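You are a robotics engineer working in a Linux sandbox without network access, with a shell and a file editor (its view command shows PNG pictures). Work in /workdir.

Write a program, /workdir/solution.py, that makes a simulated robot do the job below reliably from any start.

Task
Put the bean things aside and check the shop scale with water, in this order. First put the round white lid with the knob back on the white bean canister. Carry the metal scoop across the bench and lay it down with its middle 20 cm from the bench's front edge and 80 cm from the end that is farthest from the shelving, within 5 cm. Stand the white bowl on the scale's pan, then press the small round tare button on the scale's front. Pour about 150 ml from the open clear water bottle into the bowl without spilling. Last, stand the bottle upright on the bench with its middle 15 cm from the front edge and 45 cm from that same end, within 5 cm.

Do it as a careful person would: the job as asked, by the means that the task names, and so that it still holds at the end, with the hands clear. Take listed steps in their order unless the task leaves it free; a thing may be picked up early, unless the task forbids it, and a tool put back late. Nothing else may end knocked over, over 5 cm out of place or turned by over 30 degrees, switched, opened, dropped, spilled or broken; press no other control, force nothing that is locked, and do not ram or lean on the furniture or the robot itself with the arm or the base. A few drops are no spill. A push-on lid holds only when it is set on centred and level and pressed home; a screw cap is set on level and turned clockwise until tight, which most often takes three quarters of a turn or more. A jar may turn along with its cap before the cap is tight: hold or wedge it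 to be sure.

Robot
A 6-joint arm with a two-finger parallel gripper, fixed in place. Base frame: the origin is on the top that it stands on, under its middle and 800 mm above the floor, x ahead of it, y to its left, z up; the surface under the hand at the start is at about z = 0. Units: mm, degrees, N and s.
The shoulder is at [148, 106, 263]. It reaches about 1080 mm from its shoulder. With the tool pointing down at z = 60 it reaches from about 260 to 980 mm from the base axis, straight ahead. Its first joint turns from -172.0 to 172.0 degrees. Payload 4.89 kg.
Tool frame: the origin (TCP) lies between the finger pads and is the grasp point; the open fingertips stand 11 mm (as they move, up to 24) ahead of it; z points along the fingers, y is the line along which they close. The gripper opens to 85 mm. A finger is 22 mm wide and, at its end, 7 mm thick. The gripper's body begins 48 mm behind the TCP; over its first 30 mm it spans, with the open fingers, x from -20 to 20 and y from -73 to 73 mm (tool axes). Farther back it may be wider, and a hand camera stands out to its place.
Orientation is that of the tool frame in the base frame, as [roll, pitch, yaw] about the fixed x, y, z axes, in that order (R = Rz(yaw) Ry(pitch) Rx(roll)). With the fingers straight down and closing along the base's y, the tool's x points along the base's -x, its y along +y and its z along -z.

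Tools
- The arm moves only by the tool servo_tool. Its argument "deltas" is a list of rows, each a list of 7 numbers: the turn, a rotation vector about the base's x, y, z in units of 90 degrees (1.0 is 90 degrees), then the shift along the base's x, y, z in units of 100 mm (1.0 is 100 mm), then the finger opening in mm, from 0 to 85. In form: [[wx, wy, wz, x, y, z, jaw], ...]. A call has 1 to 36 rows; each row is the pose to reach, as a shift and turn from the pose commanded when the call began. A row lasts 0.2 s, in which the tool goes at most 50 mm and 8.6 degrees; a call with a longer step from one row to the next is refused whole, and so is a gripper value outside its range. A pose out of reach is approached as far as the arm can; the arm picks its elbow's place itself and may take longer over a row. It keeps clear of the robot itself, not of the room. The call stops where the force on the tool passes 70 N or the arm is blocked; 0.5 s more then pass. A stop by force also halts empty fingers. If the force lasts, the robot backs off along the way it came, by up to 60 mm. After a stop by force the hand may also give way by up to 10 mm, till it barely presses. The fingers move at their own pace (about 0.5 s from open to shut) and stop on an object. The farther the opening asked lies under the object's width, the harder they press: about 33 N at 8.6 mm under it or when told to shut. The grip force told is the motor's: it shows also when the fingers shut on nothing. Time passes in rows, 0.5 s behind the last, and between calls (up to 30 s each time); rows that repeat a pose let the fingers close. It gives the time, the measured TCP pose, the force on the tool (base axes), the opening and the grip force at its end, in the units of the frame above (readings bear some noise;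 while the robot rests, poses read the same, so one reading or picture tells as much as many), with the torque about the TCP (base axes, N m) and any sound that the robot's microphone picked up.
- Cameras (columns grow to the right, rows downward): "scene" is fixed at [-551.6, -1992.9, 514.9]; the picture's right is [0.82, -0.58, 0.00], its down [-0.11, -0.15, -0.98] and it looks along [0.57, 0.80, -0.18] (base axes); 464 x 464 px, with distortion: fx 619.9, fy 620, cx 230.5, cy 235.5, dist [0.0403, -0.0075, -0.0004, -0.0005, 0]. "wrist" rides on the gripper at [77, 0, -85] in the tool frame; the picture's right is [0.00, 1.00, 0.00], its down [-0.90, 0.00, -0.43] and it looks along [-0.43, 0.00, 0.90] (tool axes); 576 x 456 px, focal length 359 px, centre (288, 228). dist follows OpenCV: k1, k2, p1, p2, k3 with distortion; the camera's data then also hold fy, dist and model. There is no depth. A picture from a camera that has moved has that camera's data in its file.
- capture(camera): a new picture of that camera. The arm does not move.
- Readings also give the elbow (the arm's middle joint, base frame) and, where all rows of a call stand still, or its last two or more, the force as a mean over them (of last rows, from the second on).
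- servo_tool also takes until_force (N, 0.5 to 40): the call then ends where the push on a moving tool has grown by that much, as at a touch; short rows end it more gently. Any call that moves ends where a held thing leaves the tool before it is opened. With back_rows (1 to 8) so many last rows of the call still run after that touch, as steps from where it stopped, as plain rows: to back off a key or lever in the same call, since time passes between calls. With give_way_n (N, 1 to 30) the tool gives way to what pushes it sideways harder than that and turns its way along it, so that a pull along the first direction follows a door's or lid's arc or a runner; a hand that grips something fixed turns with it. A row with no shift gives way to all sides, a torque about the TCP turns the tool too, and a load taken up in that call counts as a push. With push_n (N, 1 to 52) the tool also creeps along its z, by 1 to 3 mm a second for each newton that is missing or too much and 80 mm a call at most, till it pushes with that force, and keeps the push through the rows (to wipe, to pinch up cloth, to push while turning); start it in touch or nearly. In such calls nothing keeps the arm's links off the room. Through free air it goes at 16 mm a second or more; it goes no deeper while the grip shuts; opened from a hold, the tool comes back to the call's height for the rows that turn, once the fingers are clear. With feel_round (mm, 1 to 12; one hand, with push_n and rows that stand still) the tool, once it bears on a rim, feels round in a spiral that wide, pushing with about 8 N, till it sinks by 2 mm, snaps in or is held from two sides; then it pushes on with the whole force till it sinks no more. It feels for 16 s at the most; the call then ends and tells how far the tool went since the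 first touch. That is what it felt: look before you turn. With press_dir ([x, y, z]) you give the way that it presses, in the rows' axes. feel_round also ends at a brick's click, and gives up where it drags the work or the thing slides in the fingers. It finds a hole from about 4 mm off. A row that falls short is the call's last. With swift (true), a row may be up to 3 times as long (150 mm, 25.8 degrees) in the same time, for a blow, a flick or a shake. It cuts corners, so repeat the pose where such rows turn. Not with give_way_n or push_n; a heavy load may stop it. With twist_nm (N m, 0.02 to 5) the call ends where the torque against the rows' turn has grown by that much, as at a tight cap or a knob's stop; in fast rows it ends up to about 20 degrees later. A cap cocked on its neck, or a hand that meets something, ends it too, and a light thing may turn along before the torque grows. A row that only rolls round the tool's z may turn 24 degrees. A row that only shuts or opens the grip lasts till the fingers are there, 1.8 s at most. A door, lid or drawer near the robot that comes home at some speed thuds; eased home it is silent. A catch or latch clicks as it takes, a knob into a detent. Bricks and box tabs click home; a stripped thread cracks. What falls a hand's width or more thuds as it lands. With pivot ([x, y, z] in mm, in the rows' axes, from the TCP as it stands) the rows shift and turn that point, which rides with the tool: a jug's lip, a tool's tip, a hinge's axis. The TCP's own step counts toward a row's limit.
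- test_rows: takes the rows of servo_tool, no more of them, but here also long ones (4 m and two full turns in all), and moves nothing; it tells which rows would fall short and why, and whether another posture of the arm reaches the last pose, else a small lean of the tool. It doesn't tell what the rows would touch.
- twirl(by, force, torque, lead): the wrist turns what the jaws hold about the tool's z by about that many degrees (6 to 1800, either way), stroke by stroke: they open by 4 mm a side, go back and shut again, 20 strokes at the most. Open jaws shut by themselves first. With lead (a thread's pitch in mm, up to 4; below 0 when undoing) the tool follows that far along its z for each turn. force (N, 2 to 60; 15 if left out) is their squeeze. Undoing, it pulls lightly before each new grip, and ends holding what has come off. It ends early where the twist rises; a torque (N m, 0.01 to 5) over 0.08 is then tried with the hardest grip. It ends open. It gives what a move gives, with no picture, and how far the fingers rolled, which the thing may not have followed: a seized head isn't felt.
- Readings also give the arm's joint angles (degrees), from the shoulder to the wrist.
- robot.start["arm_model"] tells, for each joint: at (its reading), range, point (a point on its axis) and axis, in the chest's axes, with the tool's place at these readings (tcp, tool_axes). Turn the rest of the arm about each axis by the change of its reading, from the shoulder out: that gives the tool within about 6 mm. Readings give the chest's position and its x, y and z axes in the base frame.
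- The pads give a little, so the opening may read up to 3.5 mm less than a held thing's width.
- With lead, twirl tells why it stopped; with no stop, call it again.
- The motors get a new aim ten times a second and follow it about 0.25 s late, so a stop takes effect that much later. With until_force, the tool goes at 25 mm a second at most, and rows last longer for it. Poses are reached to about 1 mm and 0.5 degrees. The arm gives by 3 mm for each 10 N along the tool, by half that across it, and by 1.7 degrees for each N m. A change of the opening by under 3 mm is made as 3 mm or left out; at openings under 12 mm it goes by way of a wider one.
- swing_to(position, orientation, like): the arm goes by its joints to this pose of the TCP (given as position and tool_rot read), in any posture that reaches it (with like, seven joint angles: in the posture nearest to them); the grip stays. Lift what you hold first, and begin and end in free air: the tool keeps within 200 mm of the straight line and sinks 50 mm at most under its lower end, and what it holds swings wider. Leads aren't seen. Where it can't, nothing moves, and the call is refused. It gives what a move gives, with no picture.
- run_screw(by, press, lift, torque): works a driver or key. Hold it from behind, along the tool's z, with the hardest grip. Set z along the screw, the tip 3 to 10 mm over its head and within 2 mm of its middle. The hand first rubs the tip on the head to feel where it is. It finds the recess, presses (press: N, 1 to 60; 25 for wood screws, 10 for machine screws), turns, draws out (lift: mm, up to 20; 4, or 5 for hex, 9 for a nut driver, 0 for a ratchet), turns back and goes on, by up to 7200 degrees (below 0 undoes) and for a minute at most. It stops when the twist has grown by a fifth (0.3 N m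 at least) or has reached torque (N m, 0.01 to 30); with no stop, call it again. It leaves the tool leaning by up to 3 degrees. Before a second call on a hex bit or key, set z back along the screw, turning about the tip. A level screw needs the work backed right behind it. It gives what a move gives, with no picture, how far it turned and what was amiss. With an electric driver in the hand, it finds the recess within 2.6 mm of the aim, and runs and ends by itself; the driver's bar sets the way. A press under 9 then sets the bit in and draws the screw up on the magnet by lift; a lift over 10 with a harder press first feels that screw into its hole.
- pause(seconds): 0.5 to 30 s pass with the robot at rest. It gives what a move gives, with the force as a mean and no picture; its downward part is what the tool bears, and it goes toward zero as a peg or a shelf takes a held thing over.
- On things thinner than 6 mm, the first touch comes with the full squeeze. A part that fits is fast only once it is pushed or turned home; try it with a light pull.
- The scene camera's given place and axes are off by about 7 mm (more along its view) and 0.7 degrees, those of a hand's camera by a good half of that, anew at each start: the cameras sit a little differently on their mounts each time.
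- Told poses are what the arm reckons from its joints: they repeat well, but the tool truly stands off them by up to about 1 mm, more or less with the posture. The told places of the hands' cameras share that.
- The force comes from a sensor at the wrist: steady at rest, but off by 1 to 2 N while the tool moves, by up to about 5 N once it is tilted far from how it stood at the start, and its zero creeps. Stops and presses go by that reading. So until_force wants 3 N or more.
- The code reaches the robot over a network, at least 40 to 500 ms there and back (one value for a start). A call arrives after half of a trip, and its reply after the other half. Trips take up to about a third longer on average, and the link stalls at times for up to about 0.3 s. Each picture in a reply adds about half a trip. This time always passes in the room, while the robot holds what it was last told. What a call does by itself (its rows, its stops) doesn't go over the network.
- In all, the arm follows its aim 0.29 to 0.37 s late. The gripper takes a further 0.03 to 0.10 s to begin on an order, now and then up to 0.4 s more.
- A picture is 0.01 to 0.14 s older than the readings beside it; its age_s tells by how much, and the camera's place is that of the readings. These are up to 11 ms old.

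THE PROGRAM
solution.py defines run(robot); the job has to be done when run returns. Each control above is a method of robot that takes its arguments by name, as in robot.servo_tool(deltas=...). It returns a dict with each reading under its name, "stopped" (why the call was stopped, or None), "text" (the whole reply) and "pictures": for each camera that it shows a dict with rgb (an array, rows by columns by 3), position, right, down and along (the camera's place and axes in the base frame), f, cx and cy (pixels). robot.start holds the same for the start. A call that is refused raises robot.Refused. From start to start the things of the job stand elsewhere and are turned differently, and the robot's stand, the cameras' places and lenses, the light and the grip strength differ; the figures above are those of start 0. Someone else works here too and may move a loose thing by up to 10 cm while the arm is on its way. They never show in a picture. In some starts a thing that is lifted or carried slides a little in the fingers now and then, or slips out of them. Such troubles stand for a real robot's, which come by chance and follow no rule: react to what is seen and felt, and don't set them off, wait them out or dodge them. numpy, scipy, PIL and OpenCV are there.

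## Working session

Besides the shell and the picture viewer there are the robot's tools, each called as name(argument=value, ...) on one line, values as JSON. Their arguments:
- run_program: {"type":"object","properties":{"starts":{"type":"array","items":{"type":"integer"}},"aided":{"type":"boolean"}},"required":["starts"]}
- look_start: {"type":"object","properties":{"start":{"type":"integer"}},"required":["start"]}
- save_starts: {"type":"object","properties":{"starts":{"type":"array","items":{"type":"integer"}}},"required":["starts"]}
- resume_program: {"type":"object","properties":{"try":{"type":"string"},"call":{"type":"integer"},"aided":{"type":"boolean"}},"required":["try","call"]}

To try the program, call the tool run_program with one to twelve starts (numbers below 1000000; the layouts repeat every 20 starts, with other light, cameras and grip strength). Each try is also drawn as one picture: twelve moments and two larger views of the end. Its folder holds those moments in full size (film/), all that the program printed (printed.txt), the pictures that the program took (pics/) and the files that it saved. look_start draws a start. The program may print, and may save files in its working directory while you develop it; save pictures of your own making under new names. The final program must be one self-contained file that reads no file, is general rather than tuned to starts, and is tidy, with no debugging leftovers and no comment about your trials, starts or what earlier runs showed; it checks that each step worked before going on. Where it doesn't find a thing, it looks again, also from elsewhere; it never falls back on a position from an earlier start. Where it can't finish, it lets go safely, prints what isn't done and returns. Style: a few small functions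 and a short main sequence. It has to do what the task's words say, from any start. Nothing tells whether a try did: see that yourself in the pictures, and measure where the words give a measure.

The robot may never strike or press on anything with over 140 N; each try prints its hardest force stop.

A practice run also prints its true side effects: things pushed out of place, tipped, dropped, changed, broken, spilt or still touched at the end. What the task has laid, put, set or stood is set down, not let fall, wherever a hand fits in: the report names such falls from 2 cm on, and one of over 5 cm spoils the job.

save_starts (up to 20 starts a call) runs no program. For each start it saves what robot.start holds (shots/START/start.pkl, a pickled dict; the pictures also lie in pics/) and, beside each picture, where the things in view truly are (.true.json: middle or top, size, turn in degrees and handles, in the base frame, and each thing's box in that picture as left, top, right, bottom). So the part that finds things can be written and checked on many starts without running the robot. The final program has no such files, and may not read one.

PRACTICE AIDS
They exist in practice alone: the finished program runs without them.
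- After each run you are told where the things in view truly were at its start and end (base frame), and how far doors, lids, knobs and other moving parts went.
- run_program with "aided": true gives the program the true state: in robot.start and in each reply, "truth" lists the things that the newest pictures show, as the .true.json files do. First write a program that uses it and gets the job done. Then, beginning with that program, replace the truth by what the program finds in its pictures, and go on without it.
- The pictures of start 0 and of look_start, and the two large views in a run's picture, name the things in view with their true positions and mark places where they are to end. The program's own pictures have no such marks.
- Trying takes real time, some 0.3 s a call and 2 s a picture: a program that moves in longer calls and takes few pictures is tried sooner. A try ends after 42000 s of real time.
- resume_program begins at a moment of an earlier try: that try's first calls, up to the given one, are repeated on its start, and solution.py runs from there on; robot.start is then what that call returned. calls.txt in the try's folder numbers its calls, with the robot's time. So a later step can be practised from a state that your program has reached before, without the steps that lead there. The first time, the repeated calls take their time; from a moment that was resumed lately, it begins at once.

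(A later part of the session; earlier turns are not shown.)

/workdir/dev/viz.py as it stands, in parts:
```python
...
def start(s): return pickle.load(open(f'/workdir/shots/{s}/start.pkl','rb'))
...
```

View /workdir/dev/s.png

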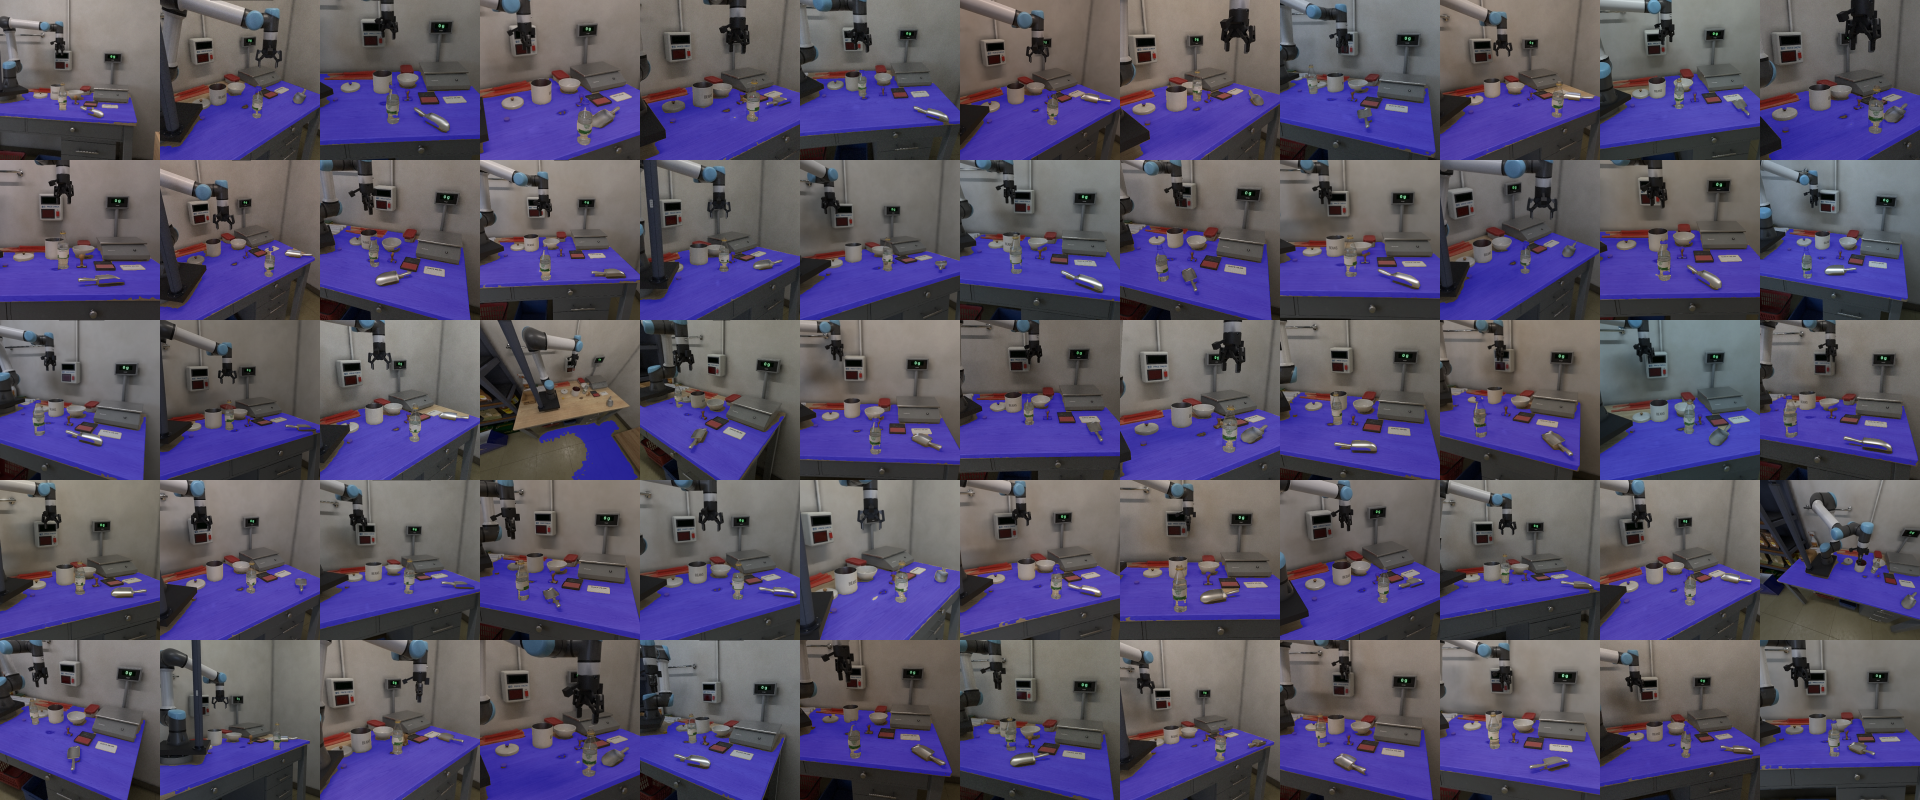

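View /workdir/dev/s2.png

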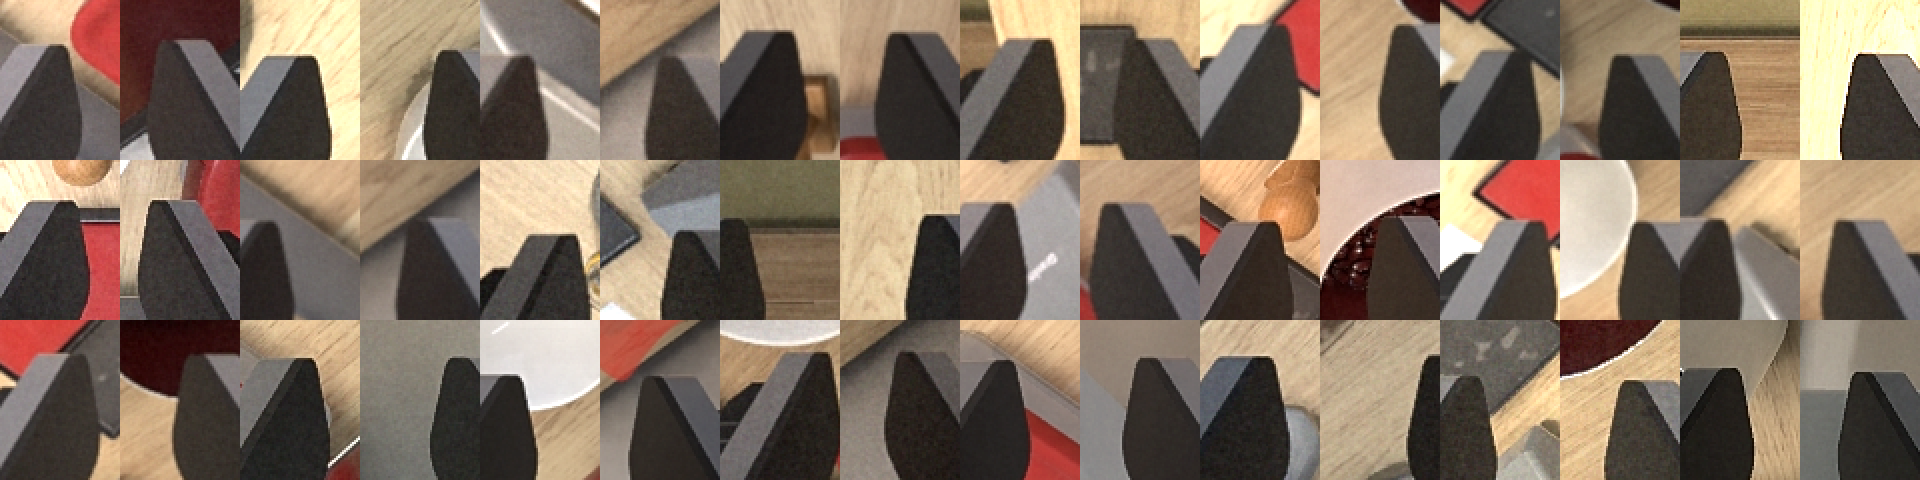

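```bash
cd /workdir; ls; ls dev runs; wc -l dev/*.py
```

```text
Pour test (dev/e4.py+e5.py, runs/008,011): E=H+95, delta=70, th27, gz98, jaw 50 (opening 56.8, 20 N) worked without side effects. Force z varies +-0.4 N with posture (not smooth) => compare only at same pose. capture reply has no time_s. Bowl 4.3 N, rim grip opening ~5.
Display: 5 g steps, text centred, bold sans. start0 pour (hold ~6 s per step): 76:0 78:20 80:35 82:65 84:115 86:155 88:195. Force weighing is useless (+-0.5 N). => pour by display (scene cam; fallback wrist cam with bottle upright at TCP z415).
Design: rough frame from scene wood centroid -> wrist survey (2 vantage points) -> bench edges; calibrate wrist cam from fingertip corners; disc/ring templates on planes in wood-relative chroma; sphere clearance planner; guarded descents; verify+retry each step.
shots/0..59 saved (dev/viz.py: layout(s), start(s), grid, proj, load). Scene cams vary: wide-angle in 27,47 (display unreadable in 27), strong cast in 34, hidden by hand sometimes. Display text centre about (610,350,383). => scene reading when confident, else wrist.
dev
pics
runs
shots
solution.py
start0
dev:
e1.py
e2.py
e3.py
e4.py
e5.py
kin.py
lib0.py
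lib1.py
pourplan.py
s.png
s2.png
sheet.py
sheet_scene0.png
sheet_scene1.png
sheet_wrist0.png
sheet_wrist1.png
t_rough.py
tab.py
tab2.py
viz.py

runs:
002_start1
003_start0
004_start0
005_start0
006_start0
007_start0
008_start0
009_start0
010_start0
011_start0
   20 dev/e1.py
   23 dev/e2.py
   45 dev/e3.py
   36 dev/e4.py
   19 dev/e5.py
   33 dev/kin.py
   41 dev/lib0.py
   40 dev/lib1.py
   43 dev/pourplan.py
   13 dev/sheet.py
   26 dev/t_rough.py
   26 dev/tab.py
   15 dev/tab2.py
   38 dev/viz.py
  418 total
```

```bash
cd /workdir; cat dev/kin.py dev/lib1.py dev/viz.py dev/sheet.py dev/t_rough.py
```

```text
import numpy as np
from scipy.spatial.transform import Rotation as Rot
def Rz(a): return Rot.from_euler('z',a,degrees=True).as_matrix()
def Ry(a): return Rot.from_euler('y',a,degrees=True).as_matrix()
def tool(head, lean=0, roll=0): return Rz(head)@Ry(-lean)@np.diag([-1.,1,-1])@Rz(roll)
HUB=np.array([60.,0,263]); UP=np.array([0,0,1.])
def ik(p,R):
    w=p-242.1*R[:,2]-HUB
    r=np.hypot(*w[:2])
    if r<134: return None
    q1=np.arctan2(w[1],w[0])-np.arcsin(133.3/r)
    e=np.array([np.cos(q1),np.sin(q1),0]); n=np.array([-e[1],e[0],0])
    link=np.cross(R[:,2],n); s=np.linalg.norm(link); link/=s
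    w1=w-133.3*n-99.7*link
    d=np.linalg.norm(w1)
    if d>817: return None
    q3=np.arccos(np.clip((d*d-425**2-392.2**2)/(2*425*392.2),-1,1))
    q2=np.arctan2(w1@e,w1[2])-np.arctan2(392.2*np.sin(q3),425+392.2*np.cos(q3))
    q4=q2+q3+np.arctan2(link[2],link@e)
    q5=np.arctan2(s,R[:,2]@n)
    q6=np.arctan2(link@R[:,1],-link@R[:,0])
    elbow=HUB+425*(np.sin(q2)*e+np.cos(q2)*UP)
    return np.degrees([q1,q2,q3,q4,q5,q6]),dict(w=w+HUB,w1=w1+HUB,elbow=elbow,n=n,link=link,d=d)
def spheres(p,R,k,jaw=64):
    S=[]
    def cap(a,b,r,m=6): S.extend((a+(b-a)*t,r) for t in np.linspace(0,1,m))
    n=k['n']
    cap(HUB+138*n,k['elbow']+138*n,58); cap(k['elbow']+170*n,k['elbow']-20*n,60,4); cap(k['elbow']+7*n,k['w1']+7*n,44,10)
    cap(k['w1']-15*n,k['w1']+133*n,44,4); cap(k['w1']+133*n-15*k['link'],k['w'],44,4); cap(k['w']-15*R[:,2],p-100*R[:,2],42,5)
    for y in(-1,1):
        cap(p+R@[0,y*(jaw/2+6),8],p+R@[0,y*(jaw/2+10),-30],12,3); cap(p+R@[0,y*(jaw/2+14),-45],p+R@[0,y*35,-85],19,3)
    S.append((p+R@[82,0,-95],28))
    return S
import cv2, pickle, json
def unit(v): return np.asarray(v,float)/np.linalg.norm(v)
def turn(v): return Rot.from_rotvec(v,degrees=True).as_matrix()
def azim(v): return np.degrees(np.arctan2(v[1],v[0]))
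SKIP=('pictures','text','truth','arm_model','chest position','chest axes','elbow',"joints allow a turn about the tool's z of",'joint angles','tool_rot')
def brief(r): return ' '.join(f'{k}={v}' for k,v in r.items() if k not in SKIP and v is not None)
class Arm:
    def __init__(s,robot):
        s.r=robot; s.jaw=85.; s.take(robot.start)
    def take(s,r):
        s.last=r; s.p=np.array(r['position'],float); s.R=Rot.from_euler('xyz',r['tool_rot'],degrees=True).as_matrix(); return r
    def follow(s,poses,**kw):
        p0,R0=s.p,s.R
        for k in range(0,len(poses),36):
            rows=[[*map(float,Rot.from_matrix(Q@R0.T).as_rotvec(degrees=True)/90),*map(float,(P-p0)/100),float(s.jaw)] for P,Q in poses[k:k+36]]
            r=s.take(s.r.servo_tool(deltas=rows,**kw))
            if any('out of reach' in x for x in r): raise RuntimeError(brief(r))
            if r['stopped']: break
            p0,R0=poses[k:k+36][-1]
        return r
    def go(s,p=None,R=None,jaw=None,step=45,hold=0,**kw):
        p=s.p if p is None else np.array(p,float); R=s.R if R is None else R
        if jaw is not None: s.jaw=jaw
        rv=Rot.from_matrix(R@s.R.T).as_rotvec(degrees=True)
        n=max(1,int(np.ceil(1.5*max(np.linalg.norm(p-s.p)/step,np.linalg.norm(rv)/8))))
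        t=np.arange(1,n+1)/n; t=list(t*t*(3-2*t))+[1]*hold
        return s.follow([(s.p+x*(p-s.p),turn(rv*x)@s.R) for x in t],**kw)
    def grip(s,jaw):
        s.jaw=jaw; return s.follow([(s.p,s.R)]*2)
    def weigh(s,t=1.): return s.take(s.r.pause(seconds=t))['mean force']
class Bench:
    def __init__(s,truth):
        pan=[t for t in truth if t['name']=='shop scale pan'][0]
        s.yaw=pan['yaw']; s.R=Rz(s.yaw); s.o=np.array([*pan['top'][:2],0])-s.R@np.array([610,228,0])
    def P(s,u,v,z=0): return s.o+s.R@np.array([u,v,z],float)
    def inv(s,p): return s.R.T@(np.array(p,float)-s.o)
def thing(truth,name,size=None):
    for t in truth:
        if t['name']==name and (size is None or abs(t['size'][0]-size)<8): return t
def at(p,z): return np.array([p[0],p[1],z],float)
import numpy as np, cv2, json
from PIL import Image
def load(f):
    d=json.load(open(f.replace('.png','.json'))); d={k:(np.array(v) if isinstance(v,list) else v) for k,v in d.items()}
    d['rgb']=np.array(Image.open(f).convert('RGB')); return d
def proj(c,P):
    d=np.asarray(P,float)-c['position']; z=d@c['along']; x=d@c['right']/z; y=d@c['down']/z
    if 'dist' in c:
        r2=x*x+y*y; k=1+c['dist'][0]*r2+c['dist'][1]*r2*r2; x=x*k;y=y*k
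    return np.stack([c['f']*x+c['cx'],c.get('fy',c['f'])*y+c['cy']],-1)
def side(c,xy,w,h,s=3,z0=-10,ex=None):
    d=np.array([*xy,0.])-c['position']; d[2]=0; d/=np.linalg.norm(d); ex=np.array([d[1],-d[0],0]) if ex is None else ex
    a,b=np.meshgrid(np.arange(-w,w,1/s),np.arange(h,z0,-1/s))
    uv=proj(c,np.array([*xy,0])+a[...,None]*ex+b[...,None]*np.array([0,0,1.])).astype(np.float32)
    im=cv2.remap(c['rgb'],uv[...,0],uv[...,1],cv2.INTER_CUBIC); im=np.clip(im*1.3,0,255).astype(np.uint8)
    for z in range(0,h,10):
        y=int((h-z)*s); cv2.line(im,(0,y),(12,y),(255,255,0)); 
        if z%20==0: cv2.putText(im,str(z),(14,y+4),0,.35,(255,255,0))
    for x in range(-(w//10)*10,w,10): cv2.line(im,(int((x+w)*s),0),(int((x+w)*s),16 if x==0 else 8),(255,255,0))
    return im
import pickle
from scipy.spatial.transform import Rotation as Rot
def Rz(a): return Rot.from_euler('z',a,degrees=True).as_matrix()
def layout(s):
    th={}
    for k in (s%20,s%20+20,s%20+40):
      for c in ('scene','wrist'):
        for t in json.load(open(f'/workdir/shots/{k}/pics/000_{c}.true.json'))['things']:
            n=t['name']
            if n=='lid': n+=str(int(t['size'][0]))
            th.setdefault(n,t)
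    pan=th['shop scale pan']; R=Rz(pan['yaw']); o=np.array([*pan['top'][:2],0])-R@[610,228,0]
    return th,R,o,pan['yaw']
def start(s): return pickle.load(open(f'/workdir/shots/{s}/start.pkl','rb'))
def grid(T,cols):
    T=list(T)
    while len(T)%cols: T.append(T[0]*0)
    return Image.fromarray(np.vstack([np.hstack(T[i:i+cols]) for i in range(0,len(T),cols)]))
import sys,glob
from PIL import Image, ImageDraw
def sheet(files,out,cols=3,scale=1.0):
    ims=[Image.open(f).convert('RGB') for f in files]
    W=int(max(i.width for i in ims)*scale);H=int(max(i.height for i in ims)*scale)
    S=Image.new('RGB',(W*min(cols,len(ims)),H*((len(ims)+cols-1)//cols)))
    for k,(im,f) in enumerate(zip(ims,files)):
        im=im.resize((int(im.width*scale),int(im.height*scale)),Image.LANCZOS)
        ImageDraw.Draw(im).text((4,4),'/'.join(f.replace('/pics','').split('/')[-2:]),fill=(255,255,0))
        S.paste(im,((k%cols)*W,(k//cols)*H))
    S.save(out)
if __name__=='__main__':
    sheet(sys.argv[4:],sys.argv[1],int(sys.argv[2]),float(sys.argv[3]))
import sys; sys.path.insert(0,'dev')
from viz import *
def rays(pic,px):
    x=(px[...,0]-pic['cx'])/pic['f']; y=(px[...,1]-pic['cy'])/pic['f']
    return pic['along']+x[...,None]*pic['right']+y[...,None]*pic['down']
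T=[];out=[]
for s in range(60):
    d=start(s); th,R,o,yaw=layout(s); c=d['pictures']['scene']
    L=np.log(cv2.GaussianBlur(c['rgb'],(0,0),1.5)+4.); L-=np.median(L[:150].reshape(-1,3),0)
    r,g,b=L.transpose(2,0,1)
    m=(r-b>.2)&(r-g>0.02)&(r-g<.3)&(g>-.5)
    m=cv2.morphologyEx(m.astype(np.uint8),cv2.MORPH_OPEN,np.ones((5,5)))
    n,lab,st,_=cv2.connectedComponentsWithStats(m); m=lab==1+np.argmax(st[1:,4])
    ry=rays(c,np.argwhere(m)[:,::-1].astype(float)); P=c['position']-ry*(c['position'][2]/ry[:,2:])
    mid=np.median(P,0)
    # area weighted
    w=1/np.abs(ry[:,2])**3; mid2=(P*w[:,None]).sum(0)/w.sum()
    hub=np.array([60,0,0]); ang=lambda q:round((np.degrees(np.arctan2(q[1],q[0]-60))-yaw+180)%360-180)
    out.append((s,ang(mid),ang(mid2),*(R.T@(mid2-o))[:2].round().astype(int).tolist()))
    im=c['rgb'].copy(); im[m]=im[m]//2+np.array([0,0,120],np.uint8); T.append(cv2.resize(im,(160,160),interpolation=cv2.INTER_AREA))
print(out)
grid(T,12).save('dev/s.png')
T=[]
for s in range(0,24):
    c=start(s)['pictures']['wrist']; T.append(cv2.resize(np.clip(np.hstack([c['rgb'][265:345,120:180],c['rgb'][265:345,390:450]])*1.8,0,255).astype(np.uint8),None,fx=2,fy=2,interpolation=cv2.INTER_NEAREST))
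grid(T,8).save('dev/s2.png')
```

```bash
cd /workdir; cat dev/e3.py dev/e4.py dev/e5.py
```

```text
def run(robot):
    a=Arm(robot); B=Bench(robot.start['truth']); H=B.yaw
    def say(n,r): print(n,brief(r))
    def look(n=None,size=None):
        tr=robot.capture(camera='wrist')['truth']
        if n: print('   ',thing(tr,n,size))
        return tr
    a.go(B.P(100,-50,400)); a.go(B.P(100,-50,550),tool(H,-10)); tr=look()+robot.start['truth']
    lid=thing(tr,'lid',132)['centre']; can=thing(tr,'bean canister')['centre']; bowl=thing(tr,'cereal bowl')['centre']; sc=thing(tr,'flour scoop'); bot=thing(tr,'water bottle')['centre']
    a.go(at(lid,250),tool(H),jaw=50); look('lid',132); print(a.weigh())
    say('down',a.go(at(lid,51),step=30)); say('grip',a.grip(0)); look()
    say('lift',a.go(at(lid,230),step=30)); print(a.weigh()); look('lid',132)
    a.go(at(can,230)+Rz(H)@[50,0,0]); look('lid',132); a.go(at(can,190)); look('lid',132)
    say('touch',a.go(at(can,140),until_force=5,step=10)); look('lid',132)
    for i in range(7): say('push',a.go(a.p-[0,0,2.5]))
    look('lid',132)
    say('open',a.grip(50)); a.go(at(can,300)); look('lid',132)
    # scoop
    h=np.array(sc['handles'][0]); c=np.array(sc['centre']); d=unit(at(h-c,0)); g=at(c,25)+45*d
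    hd=azim(d); hd=hd if np.cos(np.radians(hd-H))>0 else hd+180
    a.go(at(g,300),tool(hd)); look('flour scoop'); a.go(at(g,100),jaw=45); print(a.weigh())
    say('down',a.go(at(g,32),step=20)); say('grip',a.grip(0)); look()
    say('lift',a.go(at(g,300),step=30)); print(a.weigh()); look('flour scoop')
    Q=Rz(H-hd); goal=B.P(0,-205)+Q@at(g-c,0)
    a.go(at(goal,300),Q@a.R); a.go(at(goal,60)); look('flour scoop')
    say('touch',a.go(at(goal,15),until_force=4,step=10)); say('open',a.grip(45)); a.go(at(goal,300)); look('flour scoop')
    # bowl
    e=Rz(H)[:,0]; R=tool(H,18,90); rim=at(bowl,68)-73*e; g=rim-4*R[:,2]
    a.go(at(g,300),R); look('cereal bowl'); a.go(g-70*R[:,2],jaw=40); print(a.weigh())
    say('down',a.go(g,step=20)); say('grip',a.grip(0)); look('cereal bowl')
    say('lift',a.go(g+[0,0,140],step=30)); print(a.weigh()); look('cereal bowl')
    goal=g+at(B.P(600,220)-at(bowl,0),105)
    a.go(goal+[0,0,35],step=30); look('cereal bowl')
    say('touch',a.go(goal-[0,0,15],until_force=4,step=10)); say('open',a.grip(40)); a.go(a.p-70*R[:,2]); look('cereal bowl'); robot.capture(camera='scene')
    a.go(B.P(480,50,380),tool(H+50,60),jaw=85); look()
    # button
    b=B.P(671,64,66); n=B.R@[0,-.51,.86]; z=unit(B.R@[.55,.35,-.78]); x=unit(np.cross(z,n)); R=np.column_stack([x,np.cross(z,x),z])
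    if abs(ik(b-24*z,R)[0][5])>100: R=R@Rz(180)
    print(ik(b-24*z,R)[0])
    edge=7*unit(-n+(n@z)*z)
    g=b-24*z-edge
    a.go(g+150*n,R,jaw=0); look('shop scale tare button'); a.go(g+20*n); look()
    say('touch',a.go(g-10*n,until_force=3,step=5)); print((a.p-g)@n); look('shop scale tare button')
    for i in range(4): say('push',a.go(a.p-1.5*n)); print(thing(a.last['truth'],'shop scale tare button')['now'])
    a.go(g+150*n); a.go(B.P(480,50,380),tool(H+50,60),jaw=85); look()
def run(robot):
    a=Arm(robot); B=Bench(robot.start['truth']); H=B.yaw; tr=robot.start['truth']
    def say(n,r): print(n,brief(r).replace('the commanded pose now lies on the row\'s line, as far along as the tool got',''))
    def look(n=None,size=None):
        tr=robot.capture(camera='wrist')['truth']
        if n: print('   ',thing(tr,n,size))
        return tr
    a.go(B.P(100,-50,400))
    bowl=thing(tr,'cereal bowl')['centre']; bot=thing(tr,'water bottle')['centre']
    e=Rz(H+80)[:,0]; R=tool(H+80,18,90); rim=at(bowl,68)-73*e; g=rim-4*R[:,2]
    a.go(at(g,300),R); look('cereal bowl'); a.go(g-70*R[:,2],jaw=40); print(a.weigh())
    say('down',a.go(g,step=20)); say('grip',a.grip(0)); look('cereal bowl')
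    say('lift',a.go(g+[0,0,140],step=30)); print(a.weigh()); look('cereal bowl')
    Q=Rz(-60); R=Q@R; goal=B.P(600,220,105)+Q@(g-at(bowl,0)); e=Rz(H)[:,0]
    a.go(goal+[0,0,35],R,step=30); look('cereal bowl')
    say('touch',a.go(goal-[0,0,15],until_force=4,step=10)); say('open',a.grip(40)); a.go(a.p-70*R[:,2]); look('cereal bowl'); robot.capture(camera='scene')
    a.go(B.P(480,50,380),tool(H+50,60),jaw=85); look()
    b=B.P(671,64,66); n=B.R@[0,-.51,.86]; z=unit(B.R@[.55,.35,-.78]); x=unit(np.cross(z,n)); R=np.column_stack([x,np.cross(z,x),z])
    if abs(ik(b-24*z,R)[0][5])>100: R=R@Rz(180)
    print(ik(b-24*z,R)[0])
    edge=7*unit(-n+(n@z)*z)
    g=b-24*z-edge
    a.go(g+120*n-40*e,R,jaw=0); look('shop scale tare button'); a.go(g+20*n); look()
    say('touch',a.go(g-10*n,until_force=3,step=5)); print((a.p-g)@n); look('shop scale tare button')
    a.go(g+120*n-40*e); a.go(B.P(480,50,380),tool(H+50,60),jaw=85); look()
    th=27; gz=98; hd=azim(np.array(bot)-HUB); R=tool(hd,90-th); d=Rz(hd)[:,0]; g=at(bot,gz)-6*d
    a.go(g-30*d+[0,0,200],R); look(); a.go(g-30*d); print(a.weigh()); look(); say('in',a.go(g,step=20)); say('grip',a.grip(50)); look('water bottle')
    say('lift',a.go(g+[0,0,150],step=25)); print(a.weigh()); look('water bottle')
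    bw=B.P(600,220); E=H+95; delta=70
    def pose(al):
        T=turn(al*Rz(E)[:,1]); ee=Rz(E)[:,0]
        lip=bw-20*ee+[0,0,np.interp(al,[0,50,60,75,85,95],[350,268,250,227,213,205])]-ee*np.interp(al,[0,50],[110,0])
        R=T@tool(E-delta,90-th)
        return lip-T@(12*ee+[0,0,212-gz]+6*Rz(E-delta)[:,0]),R
    a.go(*pose(0),step=25); print(a.weigh())
    a.follow([pose(x) for x in np.arange(2,51,2.)]); print(50,a.weigh()); robot.capture(camera='scene')
def run(robot):
    a=Arm(robot); a.jaw=50; B=Bench([{'name':'shop scale pan','top':[859,-526,105],'yaw':-45}]); H=B.yaw
    th=27; gz=98; bw=B.P(600,220); E=H+95; delta=70
    def pose(al):
        T=turn(al*Rz(E)[:,1]); ee=Rz(E)[:,0]
        lip=bw-20*ee+[0,0,np.interp(al,[0,50,60,75,85,95],[350,268,250,227,213,205])]-ee*np.interp(al,[0,50],[110,0])
        R=T@tool(E-delta,90-th)
        return lip-T@(12*ee+[0,0,212-gz]+6*Rz(E-delta)[:,0]),R
    last=50
    for al in [56,60,63,66,69,72,74,76,78,80,82,84,86,88]:
        r=a.follow([pose(x) for x in np.linspace(last,al,4)[1:]]); last=al
        w=[a.weigh(1.)[2] for i in range(3)]; c=robot.capture(camera='scene'); t=thing(c['truth'],'water bottle')
        print(al,r.get('heard'),w,t and t['tilt'],round(a.last['time_s']))
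    print([t for t in c['truth'] if t['name'] in('water bottle','cereal bowl','shop scale')])
    a.follow([pose(x) for x in np.linspace(last,50,10)[1:]]); print(a.weigh()); robot.capture(camera='scene'); robot.capture(camera='wrist')
    a.follow([pose(x) for x in np.linspace(50,0,16)[1:]]); print(a.weigh())
    hd=H-15; R=tool(hd,90-th); g=B.P(350,-255,gz)-6*Rz(hd)[:,0]
    a.go(g+[0,0,150],R,step=30); a.go(g+[0,0,15],step=30); print(brief(a.go(g-[0,0,15],until_force=4,step=8))); print(brief(a.grip(85)))
    a.go(a.p-40*Rz(hd)[:,0]); a.go(a.p+[0,0,200]); a.go(B.P(480,100,380),tool(H+50,60)); robot.capture(camera='wrist'); robot.capture(camera='scene')
```

View /workdir/start0/pics/000_scene.png

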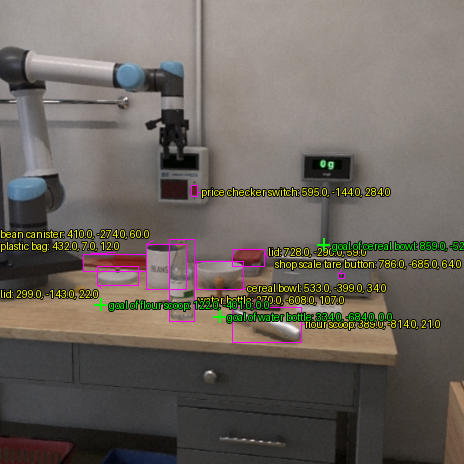

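View /workdir/dev/sheet_scene0.png

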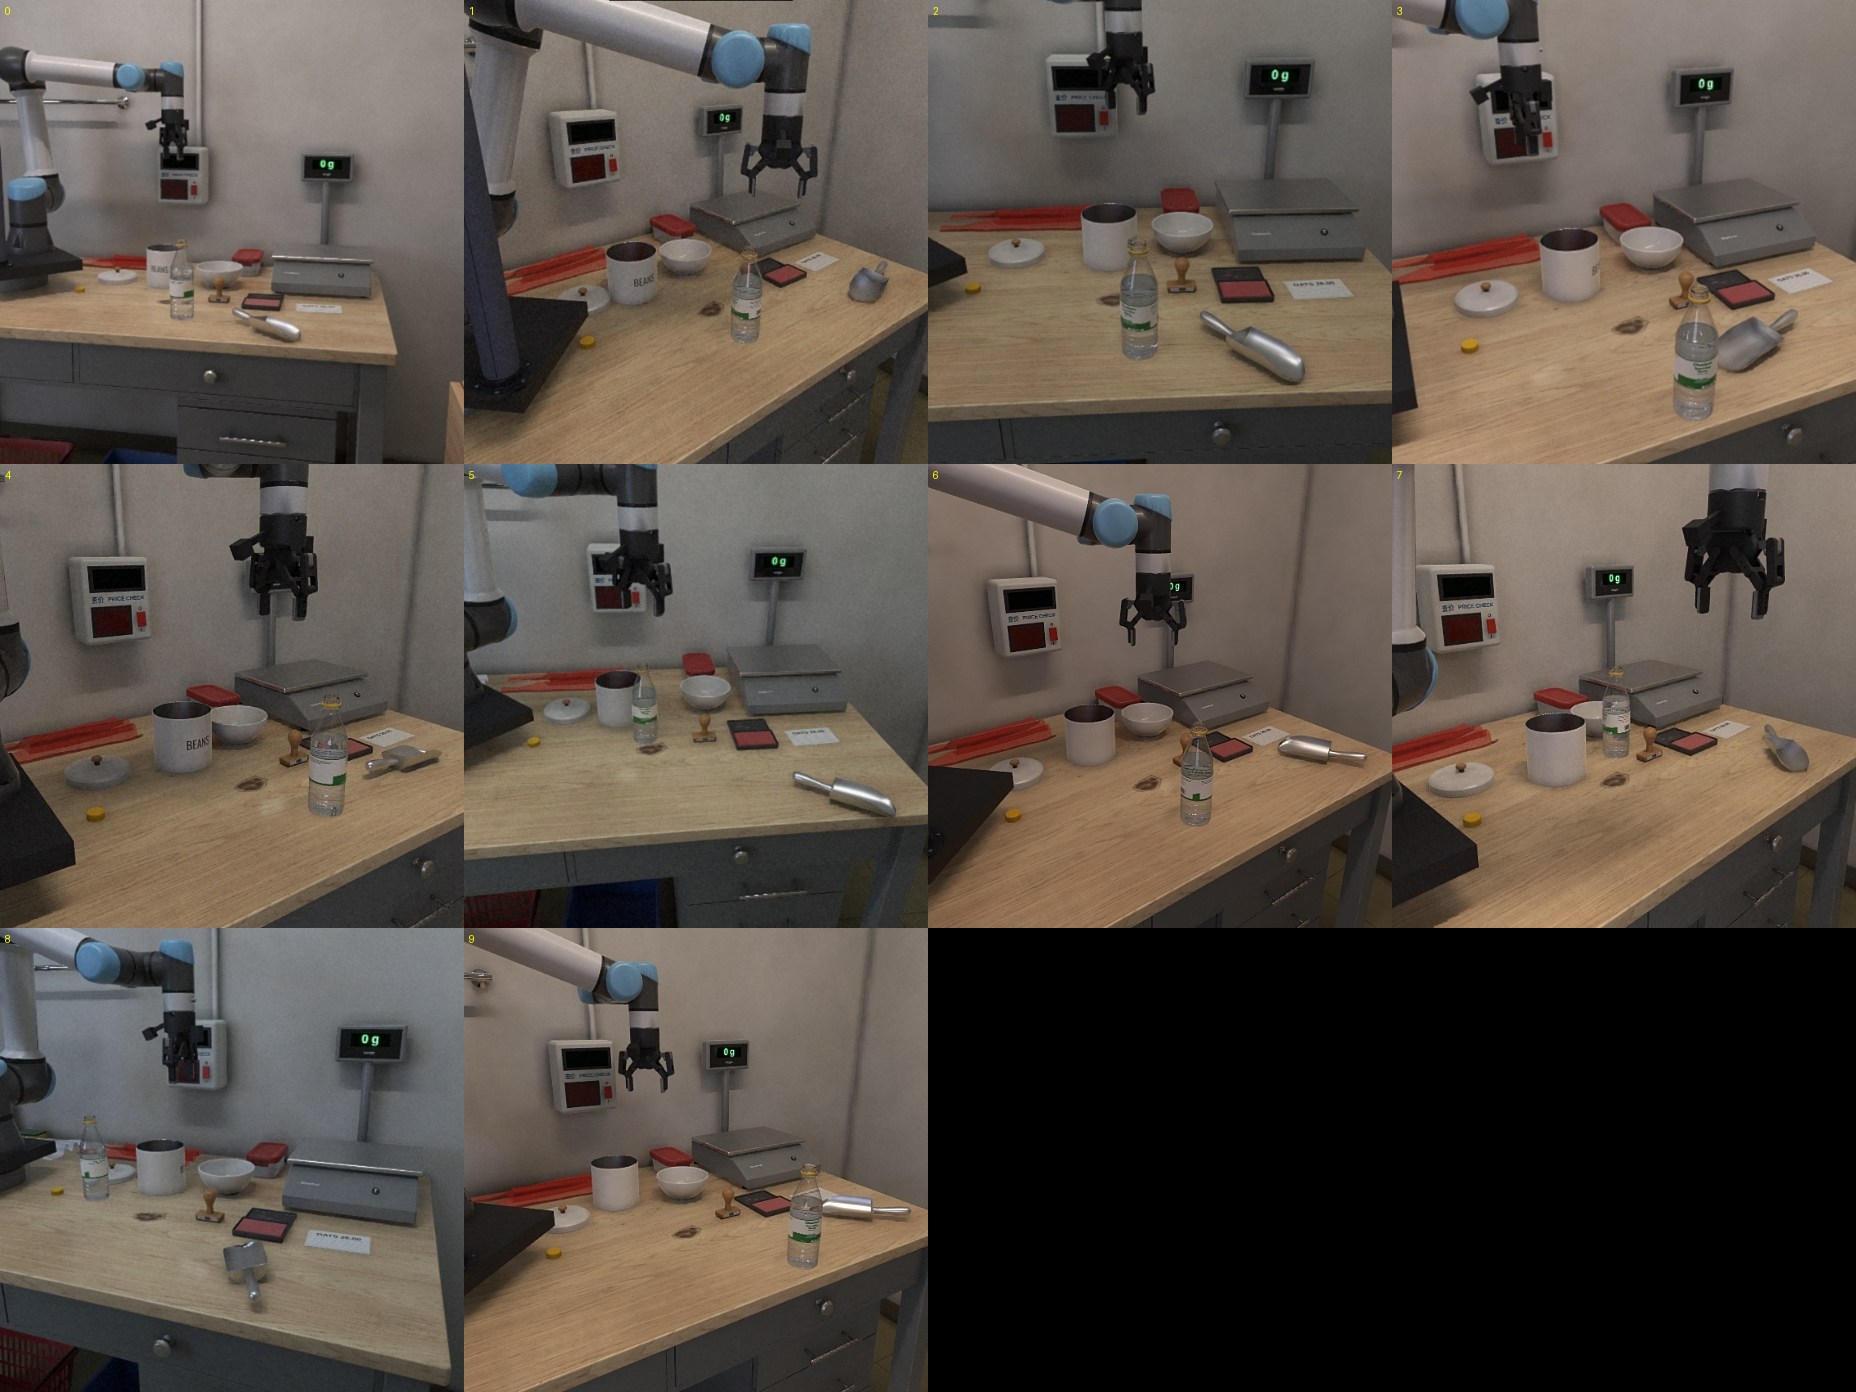

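```bash
cd /workdir; ls runs/007_start0 runs/007_start0/pics runs/011_start0/pics; cat shots/0/pics/000_scene.true.json | head -c 3000; python3 -c "
import sys; sys.path.insert(0,'dev')
from viz import *
d=start(0); print(d.keys()); print({k:v for k,v in d['pictures']['scene'].items() if k!='rgb'}); print({k:v for k,v in d['pictures']['wrist'].items() if k!='rgb'})"
```

```text
runs/007_start0:
calls.txt
film.png
printed.txt
solution.py

runs/011_start0/pics:
057_scene.json
057_scene.png
063_scene.json
063_scene.png
069_scene.json
069_scene.png
075_scene.json
075_scene.png
081_scene.json
081_scene.png
087_scene.json
087_scene.png
093_scene.json
093_scene.png
099_scene.json
099_scene.png
104_scene.json
104_scene.png
109_scene.json
109_scene.png
114_scene.json
114_scene.png
119_scene.json
119_scene.png
124_scene.json
124_scene.png
129_scene.json
129_scene.png
134_scene.json
134_scene.png
137_scene.json
137_scene.png
138_wrist.json
138_wrist.png
150_wrist.json
150_wrist.png
151_scene.json
151_scene.png
{"time_s": 0.0, "things": [{"name": "bean canister", "centre": [410.0, -274.0, 60.0], "size": [126.0, 126.0, 120.0], "yaw": -51.0, "tilt": 0, "foot_top_z": [0.0, 120.0], "box": [146, 244, 186, 289]}, {"name": "flour scoop", "centre": [389.0, -814.0, 21.0], "size": [219.0, 75.0, 41.0], "yaw": 100.0, "tilt": 0, "foot_top_z": [0.0, 41.0], "handles": [[376.0, -750.0, 25.0]], "box": [232, 307, 301, 342]}, {"name": "packing bench top", "top": [267.0, -256.0, 0.0], "size": [1584.0, 799.0], "yaw": -45.0}, {"name": "cereal bowl", "centre": [533.0, -399.0, 34.0], "size": [150.0, 148.0, 68.0], "yaw": 41.0, "tilt": 0, "foot_top_z": [0.0, 68.0], "box": [196, 261, 243, 289]}, {"name": "shop scale pan", "top": [859.0, -526.0, 105.0], "size": [296.0, 220.0], "yaw": -45.0}, {"name": "shop scale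 tare button", "centre": [786.0, -685.0, 64.0], "handles": [[786.0, -685.0, 66.0]], "moves": "slides", "axis": [0.36, 0.36, -0.86], "now": -0.0, "shut_open": [0.0, 2.0], "box": [338, 273, 344, 278]}, {"name": "water bottle", "centre": [270.0, -608.0, 107.0], "size": [64.0, 64.0, 213.0], "yaw": 47.0, "tilt": 0, "foot_top_z": [0.0, 213.0], "box": [169, 239, 194, 321]}, {"name": "price checker switch", "centre": [595.0, -144.0, 284.0], "moves": "turns", "axis": [0.71, -0.71, 0.0], "pivot": [596.0, -143.0, 284.0], "now": -7.0, "shut_open": [-7.0, 7.0], "box": [191, 185, 197, 196]}, {"name": "lid", "centre": [728.0, -290.0, 59.0], "size": [170.0, 98.0, 17.0], "yaw": 45.0, "tilt": 0, "foot_top_z": [51.0, 68.0], "box": [232, 249, 264, 266]}, {"name": "lid", "centre": [299.0, -143.0, 22.0], "size": [132.0, 132.0, 44.0], "yaw": -45.0, "tilt": 0, "foot_top_z": [0.0, 44.0], "handles": [[299.0, -143.0, 39.0]], "box": [97, 266, 138, 285]}, {"name": "plastic bag", "centre": [432.0, 7.0, 12.0], "corners": [[614.0, -46.0, 24.0], [315.0, 189.0, 11.0], [232.0, 103.0, 18.0], [510.0, -166.0, 20.0]], "top_z": 41.0, "own_corners": [[510.0, -166.0, 20.0], [614.0, -46.0, 24.0], [315.0, 189.0, 11.0], [232.0, 103.0, 18.0]], "lies_open": 0.68, "box": [83, 254, 146, 271]}]}dict_keys(['stopped', 'text', 'time_s', 'position', 'tool_rot', 'force', 'moment', 'opening', 'gripper_force', 'joint angles', 'elbow', 'chest position', 'chest axes', 'pictures', 'arm_model'])
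{'position': array([ -551.6, -1992.9,   514.9]), 'right': array([ 0.8179, -0.5753,  0.    ]), 'down': array([-0.106 , -0.1507, -0.9829]), 'along': array([ 0.5655,  0.8039, -0.1843]), 'f': 619.9, 'cx': 230.5, 'cy': 235.5, 'fy': 620.0, 'dist': array([ 0.0403, -0.0075, -0.0004, -0.0005,  0.    ]), 'model': 'radial', 'age_s': 0.1}
{'position': array([ 413.1, -182.7,  489.3]), 'right': array([ 1.6e-03,  1.0e+00, -7.0e-04]), 'down': array([ 0.9027, -0.0012,  0.4304]), 'along': array([ 0.4304, -0.0012, -0.9027]), 'f': 358.6, 'cx': 288.0, 'cy': 228.0, 'age_s': 0.029}ls: cannot access 'runs/007_start0/pics': No such file or directory
```

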